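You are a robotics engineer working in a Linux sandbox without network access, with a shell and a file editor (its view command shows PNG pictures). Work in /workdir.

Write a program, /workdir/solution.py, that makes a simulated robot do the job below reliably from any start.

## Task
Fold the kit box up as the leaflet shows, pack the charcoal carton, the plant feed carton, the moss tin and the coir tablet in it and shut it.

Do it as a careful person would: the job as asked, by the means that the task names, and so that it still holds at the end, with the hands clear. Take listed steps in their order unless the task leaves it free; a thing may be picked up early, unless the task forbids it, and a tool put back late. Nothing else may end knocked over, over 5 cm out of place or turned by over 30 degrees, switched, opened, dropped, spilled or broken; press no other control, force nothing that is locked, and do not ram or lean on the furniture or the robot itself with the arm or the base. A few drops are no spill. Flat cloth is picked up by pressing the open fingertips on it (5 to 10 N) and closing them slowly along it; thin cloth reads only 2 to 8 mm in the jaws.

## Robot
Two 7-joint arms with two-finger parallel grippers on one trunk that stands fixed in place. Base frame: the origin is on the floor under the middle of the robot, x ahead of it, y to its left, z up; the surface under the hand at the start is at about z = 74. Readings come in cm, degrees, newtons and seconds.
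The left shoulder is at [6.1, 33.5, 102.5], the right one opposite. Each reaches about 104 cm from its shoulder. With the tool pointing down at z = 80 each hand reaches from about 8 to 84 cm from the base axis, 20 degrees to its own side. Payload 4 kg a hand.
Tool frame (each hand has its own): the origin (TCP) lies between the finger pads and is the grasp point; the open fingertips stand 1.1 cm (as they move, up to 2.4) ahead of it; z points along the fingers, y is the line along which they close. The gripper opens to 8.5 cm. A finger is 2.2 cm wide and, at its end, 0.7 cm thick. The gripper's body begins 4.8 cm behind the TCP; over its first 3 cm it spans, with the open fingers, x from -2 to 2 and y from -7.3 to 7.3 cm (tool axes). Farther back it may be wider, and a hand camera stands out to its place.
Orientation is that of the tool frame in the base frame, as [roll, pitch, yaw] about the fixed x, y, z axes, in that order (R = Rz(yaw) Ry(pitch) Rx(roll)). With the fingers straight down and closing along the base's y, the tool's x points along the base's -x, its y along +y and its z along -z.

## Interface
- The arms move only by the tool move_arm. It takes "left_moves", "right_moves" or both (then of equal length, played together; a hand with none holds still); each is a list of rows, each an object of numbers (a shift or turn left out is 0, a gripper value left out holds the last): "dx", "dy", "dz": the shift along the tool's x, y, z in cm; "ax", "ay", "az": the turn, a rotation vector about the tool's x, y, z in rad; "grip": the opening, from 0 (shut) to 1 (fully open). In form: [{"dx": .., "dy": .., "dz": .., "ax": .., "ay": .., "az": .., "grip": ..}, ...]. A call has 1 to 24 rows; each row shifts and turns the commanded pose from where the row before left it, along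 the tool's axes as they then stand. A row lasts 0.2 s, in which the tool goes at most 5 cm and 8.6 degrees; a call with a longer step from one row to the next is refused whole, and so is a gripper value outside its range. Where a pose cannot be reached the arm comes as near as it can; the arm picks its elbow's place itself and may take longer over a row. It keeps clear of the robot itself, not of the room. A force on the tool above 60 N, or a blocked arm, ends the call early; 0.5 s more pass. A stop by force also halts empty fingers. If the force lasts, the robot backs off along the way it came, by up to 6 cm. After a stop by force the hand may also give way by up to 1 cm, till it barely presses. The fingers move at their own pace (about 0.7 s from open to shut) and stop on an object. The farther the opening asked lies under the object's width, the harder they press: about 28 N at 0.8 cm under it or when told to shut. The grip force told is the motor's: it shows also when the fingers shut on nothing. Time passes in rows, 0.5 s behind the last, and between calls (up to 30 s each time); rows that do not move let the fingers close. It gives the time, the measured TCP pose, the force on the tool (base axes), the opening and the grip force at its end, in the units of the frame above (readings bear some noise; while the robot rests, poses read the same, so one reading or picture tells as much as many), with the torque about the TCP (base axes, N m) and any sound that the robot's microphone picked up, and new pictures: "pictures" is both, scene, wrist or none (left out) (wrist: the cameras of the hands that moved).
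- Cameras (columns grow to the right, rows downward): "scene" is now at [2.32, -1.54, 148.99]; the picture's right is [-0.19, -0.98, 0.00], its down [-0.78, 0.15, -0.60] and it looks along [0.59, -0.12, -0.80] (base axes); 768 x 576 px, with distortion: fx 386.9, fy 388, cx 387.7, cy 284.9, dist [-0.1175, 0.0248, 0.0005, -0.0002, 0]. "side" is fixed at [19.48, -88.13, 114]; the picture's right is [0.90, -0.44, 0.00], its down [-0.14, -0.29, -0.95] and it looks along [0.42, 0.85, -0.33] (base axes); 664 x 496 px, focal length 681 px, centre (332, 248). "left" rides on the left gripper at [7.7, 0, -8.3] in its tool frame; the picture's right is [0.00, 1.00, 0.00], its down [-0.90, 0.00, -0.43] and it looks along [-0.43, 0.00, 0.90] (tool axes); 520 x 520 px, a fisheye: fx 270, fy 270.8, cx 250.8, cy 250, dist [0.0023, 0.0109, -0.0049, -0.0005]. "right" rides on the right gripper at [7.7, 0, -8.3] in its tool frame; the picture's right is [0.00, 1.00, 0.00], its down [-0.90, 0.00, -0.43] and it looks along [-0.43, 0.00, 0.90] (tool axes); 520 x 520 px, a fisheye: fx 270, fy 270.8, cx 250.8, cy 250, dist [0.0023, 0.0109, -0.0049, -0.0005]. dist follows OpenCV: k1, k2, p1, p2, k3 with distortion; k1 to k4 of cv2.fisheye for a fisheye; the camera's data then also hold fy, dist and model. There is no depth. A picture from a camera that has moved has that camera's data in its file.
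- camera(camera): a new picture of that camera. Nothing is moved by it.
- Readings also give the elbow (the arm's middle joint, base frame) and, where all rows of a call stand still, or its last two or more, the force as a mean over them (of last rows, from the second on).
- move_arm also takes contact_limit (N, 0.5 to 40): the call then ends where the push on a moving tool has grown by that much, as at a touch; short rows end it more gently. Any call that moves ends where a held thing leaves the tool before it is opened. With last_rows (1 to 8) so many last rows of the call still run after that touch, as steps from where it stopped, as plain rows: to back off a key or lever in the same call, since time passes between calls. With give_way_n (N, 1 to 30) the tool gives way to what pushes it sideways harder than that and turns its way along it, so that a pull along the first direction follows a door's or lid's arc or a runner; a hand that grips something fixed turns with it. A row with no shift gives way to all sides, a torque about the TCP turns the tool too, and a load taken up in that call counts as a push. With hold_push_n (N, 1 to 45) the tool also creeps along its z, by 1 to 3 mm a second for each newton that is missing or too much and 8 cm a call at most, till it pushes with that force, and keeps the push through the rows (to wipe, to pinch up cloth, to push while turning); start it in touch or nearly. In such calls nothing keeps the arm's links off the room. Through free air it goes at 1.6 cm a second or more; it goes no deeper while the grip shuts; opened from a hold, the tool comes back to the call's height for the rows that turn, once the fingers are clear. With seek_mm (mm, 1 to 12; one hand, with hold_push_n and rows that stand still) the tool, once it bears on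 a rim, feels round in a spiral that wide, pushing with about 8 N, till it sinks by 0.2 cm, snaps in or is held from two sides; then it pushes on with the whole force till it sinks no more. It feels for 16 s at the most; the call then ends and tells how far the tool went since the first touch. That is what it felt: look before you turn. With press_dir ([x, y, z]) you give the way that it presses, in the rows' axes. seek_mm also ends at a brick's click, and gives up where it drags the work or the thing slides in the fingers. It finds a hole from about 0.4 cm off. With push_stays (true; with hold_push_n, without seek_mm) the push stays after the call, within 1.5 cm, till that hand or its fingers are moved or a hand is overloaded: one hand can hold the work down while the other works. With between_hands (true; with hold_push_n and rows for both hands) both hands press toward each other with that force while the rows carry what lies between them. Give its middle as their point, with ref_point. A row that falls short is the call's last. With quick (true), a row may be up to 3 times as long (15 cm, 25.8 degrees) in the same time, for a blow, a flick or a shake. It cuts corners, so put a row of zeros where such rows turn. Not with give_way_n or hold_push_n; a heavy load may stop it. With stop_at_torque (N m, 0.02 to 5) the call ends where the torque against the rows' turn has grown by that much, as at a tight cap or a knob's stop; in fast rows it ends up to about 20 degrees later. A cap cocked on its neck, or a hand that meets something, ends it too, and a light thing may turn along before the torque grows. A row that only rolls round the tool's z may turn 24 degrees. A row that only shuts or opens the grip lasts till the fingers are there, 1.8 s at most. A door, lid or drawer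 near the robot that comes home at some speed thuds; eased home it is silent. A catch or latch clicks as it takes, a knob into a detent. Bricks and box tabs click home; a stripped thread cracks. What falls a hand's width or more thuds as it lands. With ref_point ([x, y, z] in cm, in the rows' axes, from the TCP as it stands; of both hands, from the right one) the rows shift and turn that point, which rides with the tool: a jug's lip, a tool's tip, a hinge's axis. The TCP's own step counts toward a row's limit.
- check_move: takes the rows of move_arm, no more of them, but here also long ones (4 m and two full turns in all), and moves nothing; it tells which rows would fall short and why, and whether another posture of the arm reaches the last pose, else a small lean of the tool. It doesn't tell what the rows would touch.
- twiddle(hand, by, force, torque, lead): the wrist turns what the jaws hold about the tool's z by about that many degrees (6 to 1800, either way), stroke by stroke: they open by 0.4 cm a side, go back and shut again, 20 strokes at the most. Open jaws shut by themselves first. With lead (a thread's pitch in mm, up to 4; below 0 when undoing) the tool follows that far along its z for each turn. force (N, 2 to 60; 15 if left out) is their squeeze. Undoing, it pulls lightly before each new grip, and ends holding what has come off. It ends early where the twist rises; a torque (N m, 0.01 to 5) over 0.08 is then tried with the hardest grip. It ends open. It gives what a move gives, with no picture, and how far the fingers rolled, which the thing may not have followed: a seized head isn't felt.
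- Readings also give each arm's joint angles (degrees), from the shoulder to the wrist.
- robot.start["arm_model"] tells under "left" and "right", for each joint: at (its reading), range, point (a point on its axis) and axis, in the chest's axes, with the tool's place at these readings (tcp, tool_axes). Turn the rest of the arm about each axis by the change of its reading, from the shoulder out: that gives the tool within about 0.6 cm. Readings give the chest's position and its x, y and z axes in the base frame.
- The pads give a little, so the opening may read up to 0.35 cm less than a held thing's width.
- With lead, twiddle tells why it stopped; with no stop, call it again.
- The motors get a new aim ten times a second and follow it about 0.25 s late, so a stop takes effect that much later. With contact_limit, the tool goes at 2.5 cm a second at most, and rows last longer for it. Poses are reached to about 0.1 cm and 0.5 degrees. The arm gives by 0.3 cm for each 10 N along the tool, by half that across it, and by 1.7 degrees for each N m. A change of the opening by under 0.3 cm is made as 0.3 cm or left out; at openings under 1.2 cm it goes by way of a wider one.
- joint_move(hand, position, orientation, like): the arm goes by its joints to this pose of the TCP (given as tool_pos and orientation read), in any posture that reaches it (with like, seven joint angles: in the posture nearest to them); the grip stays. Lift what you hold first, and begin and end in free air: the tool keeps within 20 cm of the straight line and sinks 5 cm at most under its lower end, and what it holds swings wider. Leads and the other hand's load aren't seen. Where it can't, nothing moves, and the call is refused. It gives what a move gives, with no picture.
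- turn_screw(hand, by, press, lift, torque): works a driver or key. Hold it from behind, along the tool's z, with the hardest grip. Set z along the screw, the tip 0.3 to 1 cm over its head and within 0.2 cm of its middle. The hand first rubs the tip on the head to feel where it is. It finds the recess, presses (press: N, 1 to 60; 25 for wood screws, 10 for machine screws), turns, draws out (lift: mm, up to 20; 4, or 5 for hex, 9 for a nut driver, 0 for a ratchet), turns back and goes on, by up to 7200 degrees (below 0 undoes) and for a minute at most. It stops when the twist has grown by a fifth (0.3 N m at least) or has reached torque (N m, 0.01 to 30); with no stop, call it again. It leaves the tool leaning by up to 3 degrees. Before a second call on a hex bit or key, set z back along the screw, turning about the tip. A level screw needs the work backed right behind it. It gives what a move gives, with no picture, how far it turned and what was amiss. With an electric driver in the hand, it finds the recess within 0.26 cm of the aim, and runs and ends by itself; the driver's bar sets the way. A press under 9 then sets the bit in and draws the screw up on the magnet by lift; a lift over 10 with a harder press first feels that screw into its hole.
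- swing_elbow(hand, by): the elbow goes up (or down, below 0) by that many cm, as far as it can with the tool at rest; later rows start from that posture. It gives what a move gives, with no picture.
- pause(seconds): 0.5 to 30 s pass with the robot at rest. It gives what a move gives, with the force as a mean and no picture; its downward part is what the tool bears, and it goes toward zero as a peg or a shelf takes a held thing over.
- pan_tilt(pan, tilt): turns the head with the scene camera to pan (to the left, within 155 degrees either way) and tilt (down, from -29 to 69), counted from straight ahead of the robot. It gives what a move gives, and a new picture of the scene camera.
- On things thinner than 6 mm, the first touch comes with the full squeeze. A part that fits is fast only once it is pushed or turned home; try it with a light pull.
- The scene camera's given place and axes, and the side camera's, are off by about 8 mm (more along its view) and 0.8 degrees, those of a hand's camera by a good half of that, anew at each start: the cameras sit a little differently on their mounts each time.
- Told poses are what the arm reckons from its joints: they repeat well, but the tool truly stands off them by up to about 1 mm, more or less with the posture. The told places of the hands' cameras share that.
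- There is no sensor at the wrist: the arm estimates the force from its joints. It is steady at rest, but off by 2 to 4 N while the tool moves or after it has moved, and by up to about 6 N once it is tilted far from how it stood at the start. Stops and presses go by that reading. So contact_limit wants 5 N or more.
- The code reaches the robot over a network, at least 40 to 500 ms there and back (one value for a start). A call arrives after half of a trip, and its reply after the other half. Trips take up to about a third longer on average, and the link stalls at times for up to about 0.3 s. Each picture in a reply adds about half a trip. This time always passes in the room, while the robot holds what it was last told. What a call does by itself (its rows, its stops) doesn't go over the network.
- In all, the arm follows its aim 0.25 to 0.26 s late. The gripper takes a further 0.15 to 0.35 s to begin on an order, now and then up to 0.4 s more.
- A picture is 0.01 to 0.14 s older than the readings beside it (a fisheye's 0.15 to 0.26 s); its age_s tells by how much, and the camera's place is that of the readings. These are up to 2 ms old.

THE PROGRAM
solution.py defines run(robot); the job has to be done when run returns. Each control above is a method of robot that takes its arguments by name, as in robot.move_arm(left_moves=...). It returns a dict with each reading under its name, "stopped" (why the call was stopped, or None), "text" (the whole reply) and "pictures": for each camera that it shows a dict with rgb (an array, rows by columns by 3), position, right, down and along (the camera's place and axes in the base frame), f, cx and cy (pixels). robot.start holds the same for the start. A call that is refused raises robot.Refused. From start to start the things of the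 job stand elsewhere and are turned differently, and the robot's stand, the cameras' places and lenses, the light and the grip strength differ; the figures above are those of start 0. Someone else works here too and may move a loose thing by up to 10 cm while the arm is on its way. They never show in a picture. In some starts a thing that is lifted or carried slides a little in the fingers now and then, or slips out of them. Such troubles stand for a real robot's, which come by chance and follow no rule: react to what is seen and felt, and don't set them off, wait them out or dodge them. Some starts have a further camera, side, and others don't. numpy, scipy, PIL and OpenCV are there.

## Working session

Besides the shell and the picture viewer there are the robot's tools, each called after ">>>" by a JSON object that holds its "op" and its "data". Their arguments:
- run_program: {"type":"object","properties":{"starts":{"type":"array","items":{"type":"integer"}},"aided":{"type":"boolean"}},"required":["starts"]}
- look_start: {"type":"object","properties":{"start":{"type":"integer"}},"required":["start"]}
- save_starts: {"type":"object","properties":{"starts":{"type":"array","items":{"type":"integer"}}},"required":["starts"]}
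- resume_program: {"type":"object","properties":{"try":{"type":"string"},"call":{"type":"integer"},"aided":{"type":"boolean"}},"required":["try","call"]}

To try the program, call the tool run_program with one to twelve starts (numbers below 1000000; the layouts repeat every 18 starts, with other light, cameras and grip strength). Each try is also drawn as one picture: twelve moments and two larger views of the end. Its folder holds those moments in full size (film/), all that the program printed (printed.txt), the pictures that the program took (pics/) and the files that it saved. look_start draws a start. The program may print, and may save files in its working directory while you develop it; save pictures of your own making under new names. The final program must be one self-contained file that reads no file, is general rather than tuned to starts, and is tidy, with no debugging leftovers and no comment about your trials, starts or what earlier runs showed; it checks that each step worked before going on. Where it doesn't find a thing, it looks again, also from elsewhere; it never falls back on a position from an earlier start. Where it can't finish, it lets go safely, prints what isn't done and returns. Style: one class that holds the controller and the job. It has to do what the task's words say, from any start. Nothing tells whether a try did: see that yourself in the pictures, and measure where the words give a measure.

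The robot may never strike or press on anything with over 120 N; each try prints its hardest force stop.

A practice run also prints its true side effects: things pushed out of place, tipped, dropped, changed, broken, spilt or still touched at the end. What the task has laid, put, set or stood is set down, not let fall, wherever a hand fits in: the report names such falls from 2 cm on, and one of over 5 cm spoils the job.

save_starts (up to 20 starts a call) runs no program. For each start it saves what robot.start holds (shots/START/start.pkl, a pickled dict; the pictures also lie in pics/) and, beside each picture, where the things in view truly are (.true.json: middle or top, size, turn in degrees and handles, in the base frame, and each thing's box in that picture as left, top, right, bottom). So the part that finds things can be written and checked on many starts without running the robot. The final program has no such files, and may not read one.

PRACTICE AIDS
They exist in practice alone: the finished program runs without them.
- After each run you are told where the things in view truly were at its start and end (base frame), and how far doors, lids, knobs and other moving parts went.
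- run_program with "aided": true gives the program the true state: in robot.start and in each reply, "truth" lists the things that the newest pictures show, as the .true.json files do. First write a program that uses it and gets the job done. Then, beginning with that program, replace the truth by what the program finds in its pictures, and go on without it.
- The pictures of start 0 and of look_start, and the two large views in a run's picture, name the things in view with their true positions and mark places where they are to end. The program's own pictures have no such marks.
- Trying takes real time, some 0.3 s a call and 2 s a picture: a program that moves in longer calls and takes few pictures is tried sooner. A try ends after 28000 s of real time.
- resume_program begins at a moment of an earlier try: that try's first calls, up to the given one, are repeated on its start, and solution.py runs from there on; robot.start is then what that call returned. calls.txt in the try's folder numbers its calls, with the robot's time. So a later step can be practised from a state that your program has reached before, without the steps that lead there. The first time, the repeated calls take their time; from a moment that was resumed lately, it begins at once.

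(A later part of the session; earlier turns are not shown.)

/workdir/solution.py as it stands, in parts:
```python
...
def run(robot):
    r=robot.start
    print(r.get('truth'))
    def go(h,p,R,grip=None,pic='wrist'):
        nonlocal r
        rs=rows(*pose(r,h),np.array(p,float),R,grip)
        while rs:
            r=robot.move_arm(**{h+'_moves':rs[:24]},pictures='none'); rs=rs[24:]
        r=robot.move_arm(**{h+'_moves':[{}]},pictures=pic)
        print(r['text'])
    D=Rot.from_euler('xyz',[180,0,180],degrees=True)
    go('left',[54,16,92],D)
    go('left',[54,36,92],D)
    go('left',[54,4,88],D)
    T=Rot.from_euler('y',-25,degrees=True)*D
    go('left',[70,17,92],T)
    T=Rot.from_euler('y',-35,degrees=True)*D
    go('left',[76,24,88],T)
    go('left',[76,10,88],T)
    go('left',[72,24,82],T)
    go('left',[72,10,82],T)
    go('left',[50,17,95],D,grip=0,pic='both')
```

>>> {"op": "run_program", "data": {"starts": [13], "aided": true}}

```text
start 13: the program ran to its end; ended at 27 s after 18 calls; force stops 0; side effects: none; picture: runs/002_start13/film.png
truly, at the start (base frame, cm): kit box middle [54.5, 15.7, 74.1], turned -3.0 degrees; charcoal carton middle [72.1, -4.1, 75.0], turned 16.0 degrees; kit box inside top [54.5, 15.9, 74.3], turned -3.0 degrees; plant feed carton middle [67.1, -15.9, 75.0], turned -9.0 degrees; moss tin middle [56.2, -18.7, 75.0], turned 169.0 degrees; coir tablet middle [52.1, -10.2, 74.9], turned -31.0 degrees; kit box left back ear middle [44.4, 27.5, 74.1], turned to 0.0 degrees (shut 90.0, open 0.0); kit box back wall middle [55.0, 27.0, 74.1], turned to -0.0 degrees (shut 90.0, open 0.0); kit box left side middle [43.8, 16.3, 74.1], turned to -0.0 degrees (shut 90.0, open 0.0); kit box left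 lid wing middle [45.9, 38.5, 74.1], turned to 0.0 degrees (shut 90.0, open 0.0); kit box lid middle [55.6, 37.6, 74.1], turned to 0.0 degrees (shut 90.0, open 0.0); kit box right back ear middle [65.7, 26.4, 74.1], turned to 0.0 degrees (shut 90.0, open 0.0); kit box right side middle [65.2, 15.2, 74.1], turned to -0.0 degrees (shut 90.0, open 0.0); kit box left front ear middle [43.2, 5.1, 74.1], turned to -0.0 degrees (shut 90.0, open 0.0); kit box inner wall middle [53.6, -1.2, 74.1], turned to -0.0 degrees (shut 90.0, open 0.0); kit box front wall middle [53.9, 4.5, 74.1], turned to -0.0 degrees (shut 90.0, open 0.0)
truly, at the end (base frame, cm): kit box middle [54.5, 15.7, 74.1], turned -3.0 degrees; charcoal carton middle [72.1, -4.1, 75.0], turned 16.0 degrees; kit box inside top [54.5, 15.9, 74.3], turned -3.0 degrees; plant feed carton middle [67.1, -15.9, 75.0], turned -9.0 degrees; moss tin middle [56.2, -18.7, 75.0], turned 169.0 degrees; coir tablet middle [52.1, -10.2, 74.9], turned -31.0 degrees; kit box left side middle [43.8, 16.3, 74.1], turned to -0.0 degrees (shut 90.0, open 0.0); kit box back wall middle [55.0, 27.0, 74.1], turned to -0.0 degrees (shut 90.0, open 0.0); kit box left back ear middle [44.4, 27.5, 74.1], turned to 0.0 degrees (shut 90.0, open 0.0); kit box front wall middle [53.9, 4.5, 74.1], turned to -0.0 degrees (shut 90.0, open 0.0); kit box left front ear middle [43.2, 5.1, 74.1], turned to -0.0 degrees (shut 90.0, open 0.0); kit box right side middle [65.2, 15.2, 74.1], turned to -0.0 degrees (shut 90.0, open 0.0); kit box wall top middle [53.8, 1.6, 74.1], turned to -0.0 degrees (shut 90.0, open 0.0); kit box right back ear middle [65.7, 26.4, 74.1], turned to 0.0 degrees (shut 90.0, open 0.0); kit box inner wall middle [53.6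, -1.2, 74.1], turned to -0.0 degrees (shut 90.0, open 0.0); kit box right front ear middle [64.6, 4.0, 74.1], turned to -0.0 degrees (shut 90.0, open 0.0)
truly, parts that move: kit box left back ear turns from 90 (shut) to 0 (open) degrees: 0 at the start, 0 to 0 on the way, 0 at the end; kit box back wall turns from 90 (shut) to 0 (open) degrees: -0 at the start, -0 to -0 on the way, -0 at the end; kit box left side turns from 90 (shut) to 0 (open) degrees: -0 at the start, -0 to -0 on the way, -0 at the end; kit box left lid wing turns from 90 (shut) to 0 (open) degrees: 0 at the start, 0 to 0 on the way, 0 at the end; kit box lid turns from 90 (shut) to 0 (open) degrees: 0 at the start, 0 to 0 on the way, 0 at the end; kit box right back ear turns from 90 (shut) to 0 (open) degrees: 0 at the start, 0 to 0 on the way, 0 at the end; kit box right side turns from 90 (shut) to 0 (open) degrees: -0 at the start, -0 to -0 on the way, -0 at the end; kit box left front ear turns from 90 (shut) to 0 (open) degrees: -0 at the start, -0 to -0 on the way, -0 at the end
9, 179.9]
left_ft_force: [-1.0, 0.1, 0.9]
left_mean force: [-1.05, 0.14, 0.82]
left_moment: [0.01, -0.39, 0.04]
left_grip_width: 8.53
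left_gripper_force: 0.0
left_joint angles: [12.1, 45.0, 2.8, 97.0, 48.9, 5.4, 121.9]
left_elbow: [35.2, 27.31, 132.19]
right_tool_pos: [51.16, -18.6, 102.07]
right_orientation: [179.8, 0.1, 179.9]
right_ft_force: [1.1, -0.7, -0.4]
right_mean force: [1.1, -0.67, -0.39]
right_moment: [0.15, 0.15, -0.01]
right_grip_width: 8.53
right_gripper_force: 0.1
right_joint angles: [-10.5, 30.8, -46.7, 79.9, 22.2, 78.7, 143.4]
right_elbow: [26.58, -37.61, 138.9]
left joints allow a turn about the tool's z of: [80.0, -360.0]
chest position: [0.01, -0.01, 102.5]
chest axes: [[1.0, 0.0, 0.0], [0.0, 1.0, 0.0], [0.0, 0.0, 1.0]]
head pan, tilt: [0.0, 52.3]
time: 23.9
left_tool_pos: [72.0, 9.98, 82.0]
left_orientation: [-180.0, 34.9, 179.9]
left_ft_force: [-0.8, 0.6, -0.1]
left_mean force: [-0.82, 0.59, -0.16]
left_moment: [-0.01, -0.17, -0.13]
left_grip_width: 8.53
left_gripper_force: 0.0
left_joint angles: [28.7, 49.0, 5.8, 87.4, 40.9, 15.7, 117.0]
left_elbow: [34.09, 18.2, 130.1]
right_tool_pos: [51.16, -18.62, 102.08]
right_orientation: [179.9, 0.1, 179.9]
right_ft_force: [1.1, -0.8, -0.4]
right_mean force: [1.08, -0.85, -0.4]
right_moment: [0.19, 0.16, -0.04]
right_grip_width: 8.53
right_gripper_force: 0.1
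right_joint angles: [-10.5, 30.8, -46.7, 79.9, 22.2, 78.7, 143.4]
right_elbow: [26.58, -37.61, 138.9]
left joints allow a turn about the tool's z of: [80.0, -360.0]
chest position: [0.01, -0.01, 102.5]
chest axes: [[1.0, 0.0, 0.0], [0.0, 1.0, 0.0], [0.0, 0.0, 1.0]]
head pan, tilt: [0.0, 52.3]
time: 27.1
left_tool_pos: [49.94, 16.97, 94.93]
left_orientation: [179.9, 0.1, -179.8]
left_ft_force: [1.1, -0.5, 0.5]
left_mean force: [1.15, -0.47, 0.44]
left_moment: [-0.08, 0.09, -0.09]
left_grip_width: 0.0
left_gripper_force: 27.3
left_joint angles: [2.0, 29.3, -27.6, 89.8, 14.7, 64.4, 146.9]
left_elbow: [26.41, 32.88, 139.31]
right_tool_pos: [51.16, -18.61, 102.07]
right_orientation: [179.9, 0.1, 179.9]
right_ft_force: [0.1, -0.8, -0.4]
right_mean force: [0.11, -0.82, -0.49]
right_moment: [0.07, -0.01, 0.03]
right_grip_width: 8.53
right_gripper_force: 0.1
right_joint angles: [-10.5, 30.8, -46.7, 79.9, 22.2, 78.7, 143.4]
right_elbow: [26.58, -37.61, 138.9]
left joints allow a turn about the tool's z of: [70.0, -360.0]
chest position: [0.01, -0.01, 102.5]
chest axes: [[1.0, 0.0, 0.0], [0.0, 1.0, 0.0], [0.0, 0.0, 1.0]]
head pan, tilt: [0.0, 52.3]
```

```bash
cd /workdir; ls runs/002_start13 runs/002_start13/*/; cat runs/002_start13/calls.txt | cut -c1-200; head -c 6000 runs/002_start13/printed.txt
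```

```text
runs/002_start13:
calls.txt
film
film.png
pics
printed.txt
solution.py

runs/002_start13/film/:
00_0s.png
01_5s.png
02_5s.png
03_10s.png
04_10s.png
05_16s.png
06_16s.png
07_21s.png
08_21s.png
09_27s.png
10_27s.png
11_27s.png

runs/002_start13/pics/:
000_left.json
000_left.png
000_right.json
000_right.png
000_scene.json
000_scene.png
000_side.json
000_side.png
002_left.json
002_left.png
005_left.json
005_left.png
007_left.json
007_left.png
010_left.json
010_left.png
012_left.json
012_left.png
015_left.json
015_left.png
017_left.json
017_left.png
020_left.json
020_left.png
022_left.json
022_left.png
022_scene.json
022_scene.png
1 1.4 s move_arm
2 2.4 s move_arm
3 5.1 s move_arm
4 6.9 s move_arm
5 9.4 s move_arm
6 10.4 s move_arm
7 12.3 s move_arm
8 13.3 s move_arm
9 14.8 s move_arm
10 15.8 s move_arm
11 17.5 s move_arm
12 18.4 s move_arm
13 20.1 s move_arm
14 21.1 s move_arm
15 22.9 s move_arm
16 23.9 s move_arm
17 26.1 s move_arm
18 27.1 s move_arm
[{'name': 'kit box', 'centre': [54.5, 15.7, 74.1], 'size': [16.3, 17.3, 0.3], 'yaw': -3.0, 'tilt': 0, 'foot_top_z': [74.0, 74.3]}, {'name': 'charcoal carton', 'centre': [72.1, -4.1, 75.0], 'size': [6.0, 4.0, 2.0], 'yaw': 16.0, 'tilt': 0, 'foot_top_z': [74.0, 76.0]}, {'name': 'kit box inside', 'top': [54.5, 15.9, 74.3], 'size': [13.6, 13.6], 'yaw': -3.0}, {'name': 'plant feed carton', 'centre': [67.1, -15.9, 75.0], 'size': [6.6, 3.0, 2.0], 'yaw': -9.0, 'tilt': 0, 'foot_top_z': [74.0, 76.0]}, {'name': 'moss tin', 'centre': [56.2, -18.7, 75.0], 'size': [4.9, 4.9, 2.0], 'yaw': 169.0, 'tilt': 0, 'foot_top_z': [74.0, 76.0]}, {'name': 'coir tablet', 'centre': [52.1, -10.2, 74.9], 'size': [4.4, 4.4, 1.9], 'yaw': -31.0, 'tilt': 0, 'foot_top_z': [74.0, 75.9]}, {'name': 'kit box left back ear', 'centre': [44.4, 27.5, 74.1], 'handles':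 [[45.5, 29.6, 74.1]], 'moves': 'turns', 'axis': [1.0, -0.05, 0.0], 'pivot': [44.1, 24.6, 74.1], 'now': 0.0, 'shut_open': [90.0, 0.0]}, {'name': 'kit box back wall', 'centre': [55.0, 27.0, 74.1], 'moves': 'turns', 'axis': [1.0, -0.05, 0.0], 'pivot': [54.9, 24.4, 74.1], 'now': -0.0, 'shut_open': [90.0, 0.0]}, {'name': 'kit box left side', 'centre': [43.8, 16.3, 74.1], 'moves': 'turns', 'axis': [0.05, 1.0, 0.0], 'pivot': [46.3, 16.2, 74.1], 'now': -0.0, 'shut_open': [90.0, 0.0]}, {'name': 'kit box left lid wing', 'centre': [45.9, 38.5, 74.1], 'handles': [[44.5, 39.7, 74.1]], 'moves': 'turns', 'axis': [0.05, 1.0, 0.0], 'pivot': [47.9, 38.0, 74.1], 'now': 0.0, 'shut_open': [90.0, 0.0]}, {'name': 'kit box lid', 'centre': [55.6, 37.6, 74.1], 'moves': 'turns', 'axis': [1.0, -0.05, 0.0], 'pivot': [55.2, 29.5, 74.1], 'now': 0.0, 'shut_open': [90.0, 0.0]}, {'name': 'kit box right back ear', 'centre': [65.7, 26.4, 74.1], 'handles': [[65.4, 28.6, 74.1]], 'moves': 'turns', 'axis': [1.0, -0.05, 0.0], 'pivot': [65.7, 23.5, 74.1], 'now': 0.0, 'shut_open': [90.0, 0.0]}, {'name': 'kit box right side', 'centre': [65.2, 15.2, 74.1], 'moves': 'turns', 'axis': [-0.05, -1.0, 0.0], 'pivot': [62.6, 15.3, 74.1], 'now': -0.0, 'shut_open': [90.0, 0.0]}, {'name': 'kit box left front ear', 'centre': [43.2, 5.1, 74.1], 'handles': [[44.1, 2.7, 74.1]], 'moves': 'turns', 'axis': [-1.0, 0.05, 0.0], 'pivot': [43.3, 8.0, 74.1], 'now': -0.0, 'shut_open': [90.0, 0.0]}, {'name': 'kit box inner wall', 'centre': [53.6, -1.2, 74.1], 'handles': [[53.5, -2.9, 74.1]], 'moves': 'turns', 'axis': [-1.0, 0.05, 0.0], 'pivot': [53.7, 1.3, 74.1], 'now': -0.0, 'shut_open': [90.0, 0.0]}, {'name': 'kit box front wall', 'centre': [53.9, 4.5, 74.1], 'moves': 'turns', 'axis': [-1.0, 0.05, 0.0], 'pivot': [54.0, 7.1, 74.1], 'now':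 -0.0, 'shut_open': [90.0, 0.0]}]
time: 2.4
left_tool_pos: [54.01, 15.98, 91.95]
left_orientation: [-179.9, 0.0, -179.9]
left_ft_force: [-1.1, -0.3, 0.2]
left_mean force: [-1.13, -0.29, 0.17]
left_moment: [0.07, -0.22, -0.1]
left_grip_width: 8.53
left_gripper_force: 0.1
left_joint angles: [2.2, 36.8, -29.1, 83.8, 18.9, 64.2, 145.3]
left_elbow: [30.99, 32.71, 136.31]
right_tool_pos: [51.15, -18.6, 102.08]
right_orientation: [179.9, 0.1, 179.9]
right_ft_force: [-0.7, -0.9, -0.7]
right_mean force: [-0.79, -0.85, -0.75]
right_moment: [0.05, -0.12, 0.06]
right_grip_width: 8.53
right_gripper_force: 0.2
right_joint angles: [-10.5, 30.8, -46.7, 79.9, 22.2, 78.7, 143.4]
right_elbow: [26.58, -37.61, 138.9]
left joints allow a turn about the tool's z of: [60.0, -360.0]
chest position: [0.01, -0.01, 102.5]
chest axes: [[1.0, 0.0, 0.0], [0.0, 1.0, 0.0], [0.0, 0.0, 1.0]]
head pan, tilt: [0.0, 52.3]
time: 6.9
left_tool_pos: [54.01, 35.94, 92.09]
left_orientation: [-179.9, 0.0, -179.9]
left_ft_force: [-0.7, -0.4, 0.4]
left_mean force: [-0.69, -0.38, 0.42]
left_moment: [0.07, -0.18, -0.35]
left_grip_width: 8.53
left_gripper_force: 0.1
left_joint angles: [-21.9, 33.3, -28.9, 89.7, 17.5, 61.5, 168.5]
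left_elbow: [26.9, 42.1, 137.8]
right_tool_pos: [51.15, -18.61, 102.08]
right_orientation: [179.9, 0.1, 179.9]
right_ft_force: [-0.3, -0.4, -0.5]
right_mean force: [-0.4, -0.39, -0.48]
right_moment: [0.03, -0.07, -0.03]
right_grip_width: 8.53
right_gripper_force: 0.1
right_joint angles: [-10.5, 30.7, -46.7, 79.9, 22.2, 78.7, 143.4]
right_elbow: [26.58, -37.61, 138.9]
left joints allow a turn about the tool's z of: [40.0, -360.0]
chest position: [0.01, -0.01, 102.5]
chest axes: [[1.0, 0.0, 0.0], [0.0, 1.0, 0.0], [0.0, 0.0, 1.0]]
head pan, tilt: [0.0, 52.3]
time: 10.4
left_tool_pos: [53.89, 4.04, 87.88]
left_orientation: [179.9, -0.1, 179.6]
left_ft_force: [-0.6, -0.9, 0.1]
left_mean force: [-0.59, -0.87, 0.11]
left_moment: [0.08, -0.11, -0.06]
left_grip_width: 8.53
left_gripper_force: 0.1
left_joint angles: [16.6, 45.5, -27.7, 75.1, 21.6, 64.6, 133.9]
left_elbow: [34.78, 25.1, 132.2]
right_tool_pos: [51.16, -18.61, 102.08]
right_orientation: [179.9, 0.1, 179.9]
right_ft_force: [-0.4, -0.4, -0.4]
right_mean force: [-0.42, -0.38, -0.36]
right_moment: [0.05, -0.1, -0.04]
right_grip_width: 8.53
right_gripper_force: 0.1
right_joint angles: [-10.5, 30.8, -46.7, 79.9, 22.2, 78.7, 143.4]
right_elbow: [26.58, -37.61, 138.9]
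left joints allow a turn about the tool's z of: [60.0, -360.0]
chest position: [0.01, -0.01, 102.5]
chest axes: [[1.0, 0.0, 0.0], [0.0, 1.0, 0.0], [0.0, 0.0, 1.0]]
head pan, tilt: [0.0, 52.3]
time: 13.3
left_tool_pos: [69.97, 17.04, 92.02]
left_orientation: [-179.9, 25.2, -180.0]
left_ft_force: [-0.8, -0.4, 0.5]
left_mean force: [-0.78, -0.35, 0.49]
left_moment: [0.12, -0.12, 0.07]
left_grip_width: 8.53
left_gripper_force: 0.0
left_joint angles: [5.5, 40.0, -20.5, 81.1, 33.1, 40.6, 139.5]
left_elbow: [32.8, 31.0, 134.92]
right_tool_pos: [51.16, -18.62, 102.08]
right_orientation: [179.9, 0.1, 179.9]
right_ft_force: [0.2, 0.0, -1.4]
right_mean force: [0.14, 0.04, -1.4]
right_moment: [0.05, 0.0, 0.06]
right_grip_width: 8.53
right_gripper_force: 0.1
right_joint angles: [-10.5, 30.7, -46.7, 79.9, 22.2, 78.7, 143.4]
right_elbow: [26.58, -37.61, 138.9]
left joints allow a turn about the tool's z of: [50.0, -360.0]
chest po
```

```bash
cd /workdir; python3 -c "
from PIL import Image
W=Image.new('RGB',(520*3,520*3))
for i,n in enumerate(['002','005','007','010','012','015','017','020','022']):
    im=Image.open(f'runs/002_start13/pics/{n}_left.png').rotate(180)
    W.paste(im,(520*(i%3),520*(i//3)))
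W.save('tmp/a.png')
"
```

```text
(no output)
```

View /workdir/tmp/a.png

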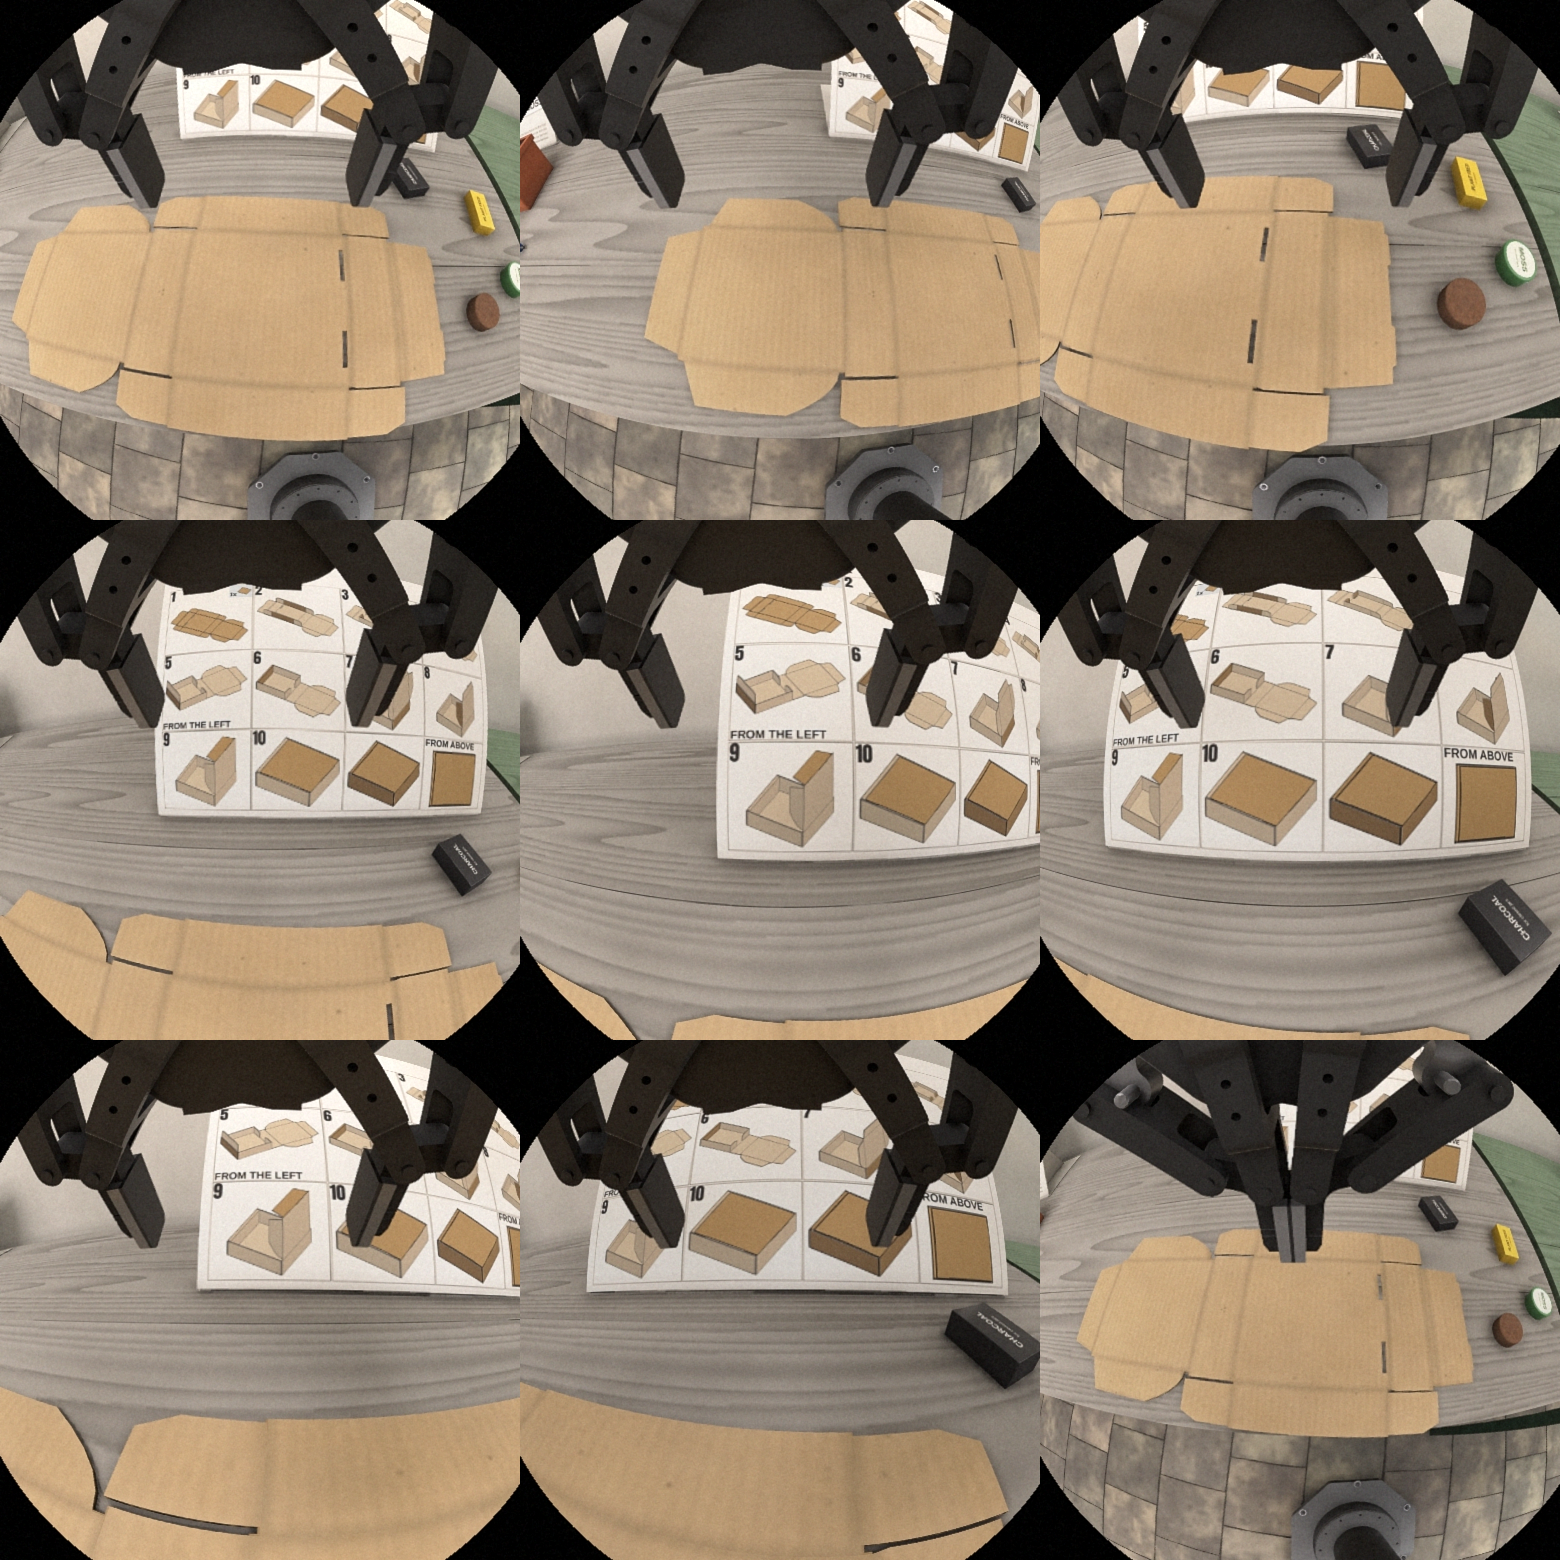

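```bash
cd /workdir; cat > cam.py <<'E'
import numpy as np, json, cv2
from PIL import Image
def load(path):
    c=json.load(open(path[:-4]+'.json')); c['rgb']=np.array(Image.open(path).convert('RGB')); return c
def project(c,P):
    P=np.asarray(P,float); d=P-np.array(c['position'])
    x=d@np.array(c['right']); y=d@np.array(c['down']); z=d@np.array(c['along'])
    m=c.get('model'); fy=c.get('fy',c['f'])
    if m=='fisheye':
        r=np.hypot(x,y)+1e-9; t=np.arctan2(r,z); k=c['dist']
        s=t*(1+k[0]*t**2+k[1]*t**4+k[2]*t**6+k[3]*t**8)/r
        u,v=x*s,y*s
    else:
        u,v=x/z,y/z
        if m=='radial':
            k1,k2,p1,p2,k3=c['dist']; r2=u*u+v*v; s=1+k1*r2+k2*r2**2+k3*r2**3
            u,v=u*s+2*p1*u*v+p2*(r2+2*u*u),v*s+p1*(r2+2*v*v)+2*p2*u*v
    return np.stack([c['f']*u+c['cx'],fy*v+c['cy']],-1)
def ray(c,uv):
    uv=np.asarray(uv,float); u=(uv[...,0]-c['cx'])/c['f']; v=(uv[...,1]-c['cy'])/c.get('fy',c['f'])
    m=c.get('model')
    if m=='fisheye':
        rd=np.hypot(u,v)+1e-12; t=rd.copy(); k=c['dist']
        for _ in range(10): t=rd/(1+k[0]*t**2+k[1]*t**4+k[2]*t**6+k[3]*t**8)
        x,y,z=np.sin(t)*u/rd,np.sin(t)*v/rd,np.cos(t)
    else:
        x,y=u,v
        if m=='radial':
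            k1,k2,p1,p2,k3=c['dist']
            for _ in range(20):
                r2=x*x+y*y; s=1+k1*r2+k2*r2**2+k3*r2**3
                x,y=(u-2*p1*x*y-p2*(r2+2*x*x))/s,(v-p1*(r2+2*y*y)-2*p2*x*y)/s
        z=np.ones_like(x)
    return x[...,None]*np.array(c['right'])+y[...,None]*np.array(c['down'])+z[...,None]*np.array(c['along'])
def onplane(c,uv,z):
    d=ray(c,uv); p=np.array(c['position']); return p+d*((z-p[2])/d[...,2])[...,None]
def ortho(c,o,ex,ey,xr,yr,s):
    xs=np.arange(xr[0],xr[1],1/s); ys=np.arange(yr[0],yr[1],1/s)
    X,Y=np.meshgrid(xs,ys); P=np.array(o)+X[...,None]*np.array(ex)+Y[...,None]*np.array(ey)
    uv=project(c,P).astype(np.float32)
    return cv2.remap(c['rgb'],uv[...,0],uv[...,1],cv2.INTER_CUBIC)
E
python3 - <<'E'
from cam import *
c=load('runs/002_start13/pics/012_left.png'); print(onplane(c,np.array([[519-198,519-338.]]),74.3))
c=load('runs/002_start13/pics/015_left.png'); print(onplane(c,np.array([[519-65,519-326.],[519-490,519-327]]),74.3))
E
python3 - <<'E'
s=open('/workdir/solution.py').read()
i=s.index("    go('left',[54,16,92],D)")
s=s[:i]+'''    T=Rot.from_euler('y',-50,degrees=True)*D
    for y in (25,18,11,4):
        go('left',[82,y,97],T)
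    T=Rot.from_euler('y',-45,degrees=True)*D
    for y in (4,11,18,25):
        go('left',[80,y,90],T)
'''
s=s.replace("print(r['text'])","print(r[h+'_tool_pos'],r['stopped'])").replace("print(r.get('truth'))","")
open('/workdir/solution.py','w').write(s)
E
```

```text
[[81.20026585 30.11111441 74.3       ]]
[[ 81.32044739  30.92440416  74.3       ]
 [ 80.70334051 -13.5533064   74.3       ]]
```

```bash
cd /workdir; sed -i 's/\[82,y,97\]/[80,y,97]/; s/\[80,y,90\]/[77,y,89]/; s/(25,18,11,4)/(24,14,4,-6)/; s/(4,11,18,25)/(-6,4,14,24)/' solution.py
```

```text
(no output)
```

>>> {"op": "run_program", "data": {"starts": [13]}}

```text
start 13: the program ran to its end; ended at 26 s after 16 calls; force stops 0; side effects: none; picture: runs/003_start13/film.png
truly, at the start (base frame, cm): kit box middle [54.5, 15.7, 74.1], turned -3.0 degrees; charcoal carton middle [72.1, -4.1, 75.0], turned 16.0 degrees; kit box inside top [54.5, 15.9, 74.3], turned -3.0 degrees; plant feed carton middle [67.1, -15.9, 75.0], turned -9.0 degrees; moss tin middle [56.2, -18.7, 75.0], turned 169.0 degrees; coir tablet middle [52.1, -10.2, 74.9], turned -31.0 degrees; kit box left back ear middle [44.4, 27.5, 74.1], turned to 0.0 degrees (shut 90.0, open 0.0); kit box back wall middle [55.0, 27.0, 74.1], turned to -0.0 degrees (shut 90.0, open 0.0); kit box left side middle [43.8, 16.3, 74.1], turned to -0.0 degrees (shut 90.0, open 0.0); kit box left lid wing middle [45.9, 38.5, 74.1], turned to 0.0 degrees (shut 90.0, open 0.0); kit box lid middle [55.6, 37.6, 74.1], turned to 0.0 degrees (shut 90.0, open 0.0); kit box right back ear middle [65.7, 26.4, 74.1], turned to 0.0 degrees (shut 90.0, open 0.0); kit box right side middle [65.2, 15.2, 74.1], turned to -0.0 degrees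 (shut 90.0, open 0.0); kit box left front ear middle [43.2, 5.1, 74.1], turned to -0.0 degrees (shut 90.0, open 0.0); kit box inner wall middle [53.6, -1.2, 74.1], turned to -0.0 degrees (shut 90.0, open 0.0); kit box front wall middle [53.9, 4.5, 74.1], turned to -0.0 degrees (shut 90.0, open 0.0)
truly, at the end (base frame, cm): kit box middle [54.5, 15.7, 74.1], turned -3.0 degrees; charcoal carton middle [72.1, -4.1, 75.0], turned 16.0 degrees; kit box inside top [54.5, 15.9, 74.3], turned -3.0 degrees; plant feed carton middle [67.1, -15.9, 75.0], turned -9.0 degrees; moss tin middle [56.2, -18.7, 75.0], turned 169.0 degrees; coir tablet middle [52.1, -10.2, 74.9], turned -31.0 degrees; kit box right back ear middle [65.7, 26.4, 74.1], turned to 0.0 degrees (shut 90.0, open 0.0); kit box right side middle [65.2, 15.2, 74.1], turned to -0.0 degrees (shut 90.0, open 0.0); box leaflet middle [89.8, 8.1, 87.3], turned -91.0 degrees; kit box right lid wing middle [65.3, 37.5, 74.1], turned to 0.0 degrees (shut 90.0, open 0.0); kit box back wall middle [55.0, 27.0, 74.1], turned to -0.0 degrees (shut 90.0, open 0.0); kit box right front ear middle [64.6, 4.0, 74.1], turned to -0.0 degrees (shut 90.0, open 0.0); kit box lid middle [55.6, 37.6, 74.1], turned to 0.0 degrees (shut 90.0, open 0.0); kit box inner wall middle [53.6, -1.2, 74.1], turned to -0.0 degrees (shut 90.0, open 0.0); kit box front wall middle [53.9, 4.5, 74.1], turned to -0.0 degrees (shut 90.0, open 0.0); kit box wall top middle [53.8, 1.6, 74.1], turned to -0.0 degrees (shut 90.0, open 0.0)
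truly, parts that move: kit box left back ear turns from 90 (shut) to 0 (open) degrees: 0 at the start, 0 to 0 on the way, 0 at the end; kit box back wall turns from 90 (shut) to 0 (open) degrees: -0 at the start, -0 to -0 on the way, -0 at the end; kit box left side turns from 90 (shut) to 0 (open) degrees: -0 at the start, -0 to -0 on the way, -0 at the end; kit box left lid wing turns from 90 (shut) to 0 (open) degrees: 0 at the start, 0 to 0 on the way, 0 at the end; kit box lid turns from 90 (shut) to 0 (open) degrees: 0 at the start, 0 to 0 on the way, 0 at the end; kit box right back ear turns from 90 (shut) to 0 (open) degrees: 0 at the start, 0 to 0 on the way, 0 at the end; kit box right side turns from 90 (shut) to 0 (open) degrees: -0 at the start, -0 to -0 on the way, -0 at the end; kit box left front ear turns from 90 (shut) to 0 (open) degrees: -0 at the start, -0 to -0 on the way, -0 at the end
[79.98, 23.91, 96.99] None
[80.06, 13.98, 96.97] None
[79.97, 4.04, 96.97] None
[79.98, -6.05, 97.01] None
[76.99, -5.91, 88.96] None
[77.01, 3.97, 89.01] None
[76.98, 13.98, 88.99] None
[77.0, 23.99, 89.08] None
```

```bash
cd /workdir; python3 - <<'E'
from cam import *
import glob
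fs=sorted(glob.glob('runs/003_start13/pics/0*_left.png'))[1:]
print(fs)
o=np.array([89.8,8.1,87.3]); ex=np.array([-0.017,-1,0]); up=o-np.array([81.0,8.2,74.3]); up/=np.linalg.norm(up)
ims=[];ws=[]
for f in fs:
    c=load(f); im=ortho(c,o,ex,-up,(-23,23),(-17,17),36)
    xs=np.arange(-23,23,1/36); ys=np.arange(-17,17,1/36); X,Y=np.meshgrid(xs,ys); P=o+X[...,None]*ex-Y[...,None]*up
    d=np.linalg.norm(P-c['position'],axis=-1); uv=project(c,P)
    dark=cv2.blur(im.mean(2),(25,25))<80
    dark=cv2.dilate(dark.astype(np.uint8),np.ones((31,31)))>0
    w=1/d*(~dark)*(np.hypot(uv[...,0]-250,uv[...,1]-250)<250)*(uv[...,1]<400)+1e-6/d
    ims.append(im);ws.append(w)
k=np.argmax(ws,0); out=np.take_along_axis(np.array(ims),k[None,...,None],0)[0]
Image.fromarray(out).save('tmp/a.png')
E
```

```text
['runs/003_start13/pics/002_left.png', 'runs/003_start13/pics/005_left.png', 'runs/003_start13/pics/007_left.png', 'runs/003_start13/pics/010_left.png', 'runs/003_start13/pics/012_left.png', 'runs/003_start13/pics/015_left.png', 'runs/003_start13/pics/017_left.png', 'runs/003_start13/pics/020_left.png']
```

View /workdir/tmp/a.png

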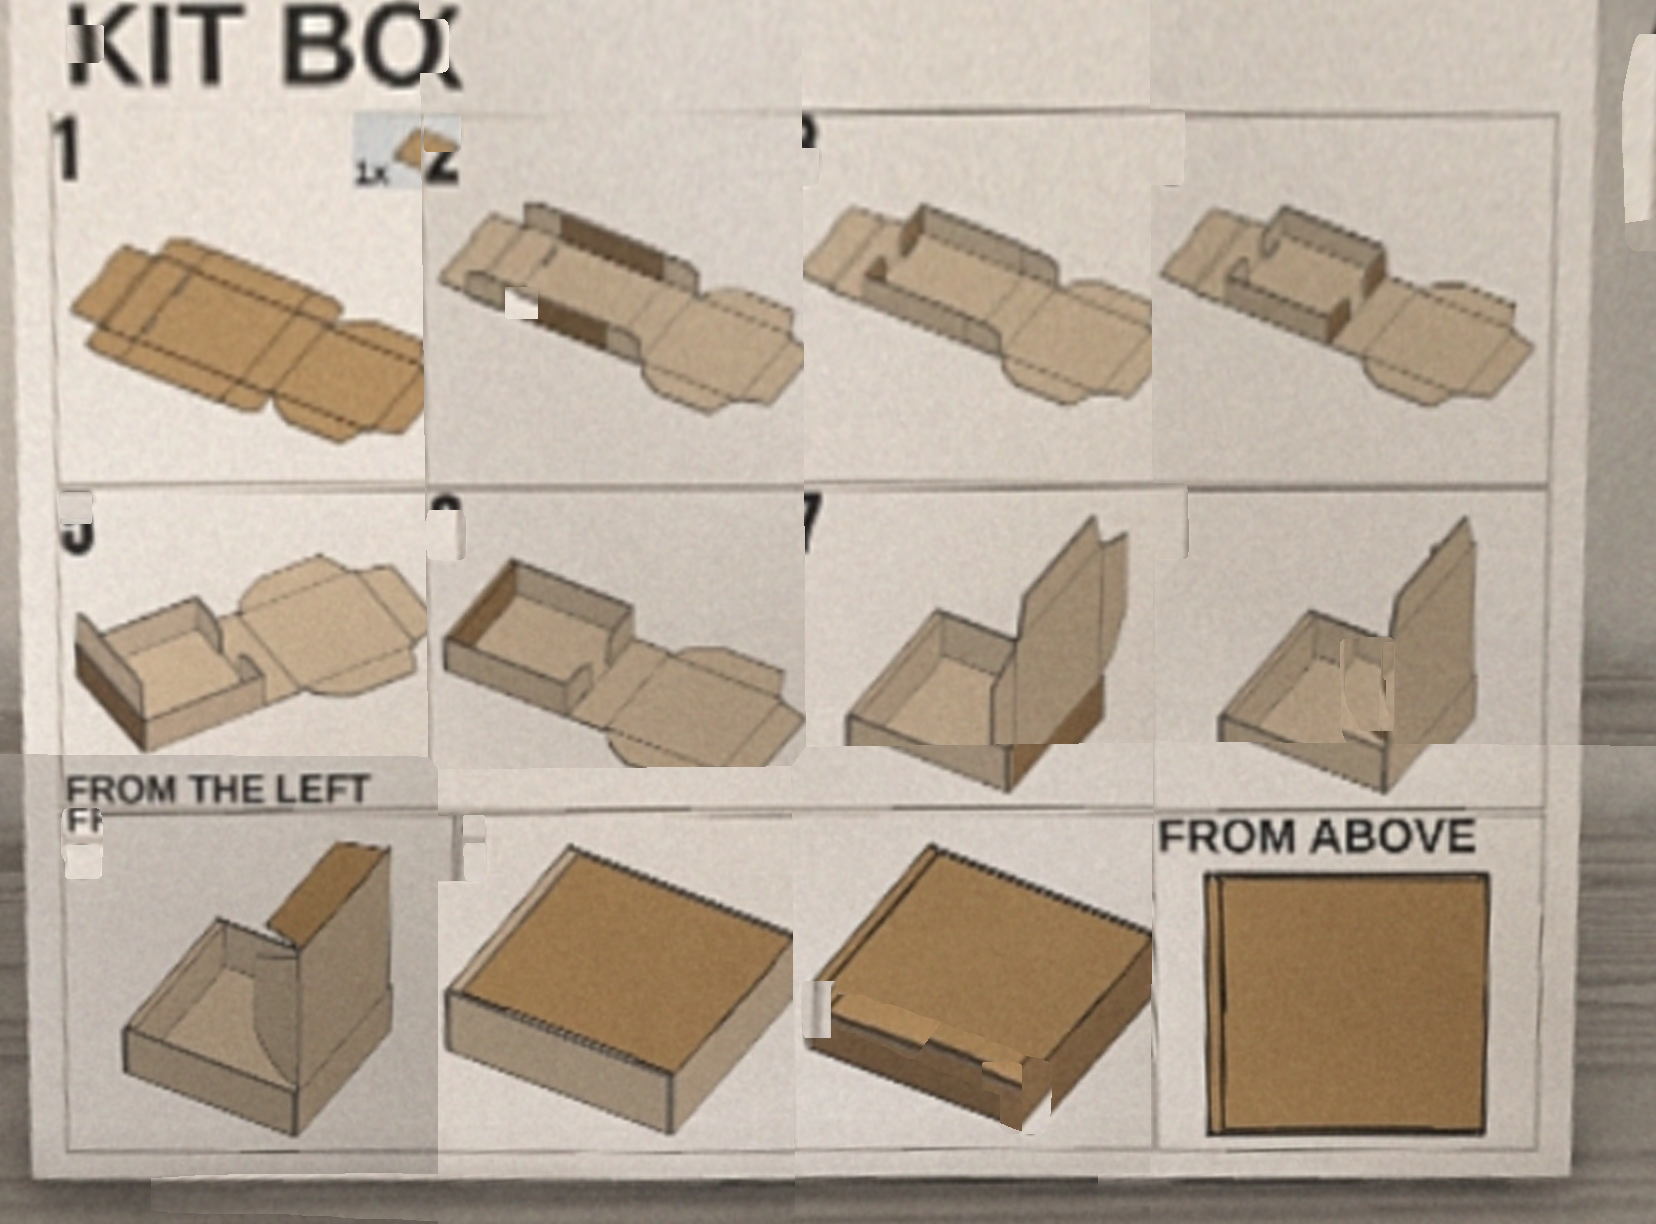

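```bash
cd /workdir; python3 - <<'E'
from cam import *
a=np.radians(-3.0); ex=np.array([np.cos(a),np.sin(a),0]); ey=np.array([-np.sin(a),np.cos(a),0]); o=np.array([54.5,15.75,74.3])
s=28
out=[]
for n,yr in (('007',(-22,0)),('002',(0,12)),('005',(12,38))):
    c=load(f'runs/002_start13/pics/{n}_left.png')
    out.append(ortho(c,o,ey,ex,yr,(-16,16),s))
im=np.ascontiguousarray(np.hstack(out))
im=np.clip((im.astype(float)-100)*1.8+60,0,255).astype(np.uint8)
for y in range(-22,38,1):
    x=int((y+22)*s); cv2.line(im,(x,0),(x,12 if y%2 else 22),(0,0,255),1)
    if y%2==0: cv2.putText(im,str(y),(x-10,38),0,0.45,(0,0,255),1)
for y in range(-16,16,1):
    x=int((y+16)*s); cv2.line(im,(0,x),(12 if y%2 else 22,x),(0,0,255),1)
    if y%2==0: cv2.putText(im,str(y),(24,x+4),0,0.45,(0,0,255),1)
Image.fromarray(im).save('tmp/a.png')
E
python3 - <<'E'
import json,glob,numpy as np
R={}
for i in range(18):
    T={}
    for f in glob.glob(f'/workdir/shots/{i}/pics/*.true.json'):
        for t in json.load(open(f))['things']: T[t['name']]=t
    o=(np.array(T['kit box left side']['pivot'])+T['kit box right side']['pivot'])/2 if 'kit box left side' in T and 'kit box right side' in T else None
    if o is None: continue
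    d=np.array(T['kit box right side']['pivot'])-T['kit box left side']['pivot']; a=np.arctan2(d[1],d[0])
    M=np.array([[np.cos(a),np.sin(a),0],[-np.sin(a),np.cos(a),0],[0,0,1]])
    for n,t in T.items():
        for k in ('centre','pivot','handles','top'):
            if k in t and n.startswith('kit'): R.setdefault((n,k),[]).append(M@(np.array(t[k]).ravel()-o))
for k,v in sorted(R.items()): print(k,np.round(np.mean(v,0),2),len(v))
E
```

```text
('kit box', 'centre') [ 0.01 -0.01  0.  ] 17
('kit box back wall', 'centre') [ 0.02 11.24  0.  ] 17
('kit box back wall', 'pivot') [0.02 8.66 0.  ] 17
('kit box front wall', 'centre') [ 1.000e-02 -1.123e+01  0.000e+00] 15
('kit box front wall', 'pivot') [ 0.01 -8.65  0.  ] 15
('kit box inner wall', 'centre') [  0.03 -16.96   0.  ] 12
('kit box inner wall', 'handles') [ 1.000e-02 -1.867e+01  0.000e+00] 12
('kit box inner wall', 'pivot') [ 1.000e-02 -1.445e+01  0.000e+00] 12
('kit box inside', 'top') [0.01 0.17 0.2 ] 17
('kit box left back ear', 'centre') [-10.69  11.17   0.  ] 16
('kit box left back ear', 'handles') [-9.66 13.36  0.  ] 16
('kit box left back ear', 'pivot') [-10.77   8.33   0.  ] 16
('kit box left front ear', 'centre') [-10.71 -11.25   0.  ] 13
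('kit box left front ear', 'handles') [ -9.68 -13.51   0.  ] 13
('kit box left front ear', 'pivot') [-10.77  -8.31   0.  ] 13
('kit box left lid wing', 'centre') [-9.69 22.26  0.  ] 10
('kit box left lid wing', 'handles') [-11.2   23.44   0.  ] 10
('kit box left lid wing', 'pivot') [-7.69 21.94  0.  ] 10
('kit box left side', 'centre') [-1.07e+01  1.00e-02  0.00e+00] 17
('kit box left side', 'pivot') [-8.14 -0.    0.  ] 17
('kit box lid', 'centre') [ 0.   21.95  0.  ] 10
('kit box lid', 'pivot') [-1.000e-02  1.378e+01  0.000e+00] 10
('kit box lid flap', 'centre') [ 0.09 32.16  0.  ] 1
('kit box lid flap', 'handles') [ 0.11 33.57  0.  ] 1
('kit box lid flap', 'pivot') [ 0.05 30.03  0.  ] 1
('kit box right back ear', 'centre') [10.7  11.19  0.  ] 17
('kit box right back ear', 'handles') [10.28 13.37  0.  ] 17
('kit box right back ear', 'pivot') [10.78  8.31  0.  ] 17
('kit box right front ear', 'centre') [ 10.73 -11.24   0.  ] 6
('kit box right front ear', 'handles') [ 10.3  -13.52   0.  ] 6
('kit box right front ear', 'pivot') [10.8  -8.31  0.  ] 6
('kit box right lid wing', 'centre') [ 9.64 22.27  0.  ] 5
('kit box right lid wing', 'handles') [11.19 23.44  0.  ] 5
('kit box right lid wing', 'pivot') [ 7.67 21.96  0.  ] 5
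('kit box right side', 'centre') [10.73 -0.    0.  ] 17
('kit box right side', 'pivot') [ 8.14 -0.    0.  ] 17
('kit box wall top', 'centre') [  0.02 -14.12   0.  ] 13
('kit box wall top', 'pivot') [  0.02 -13.77   0.  ] 13
```

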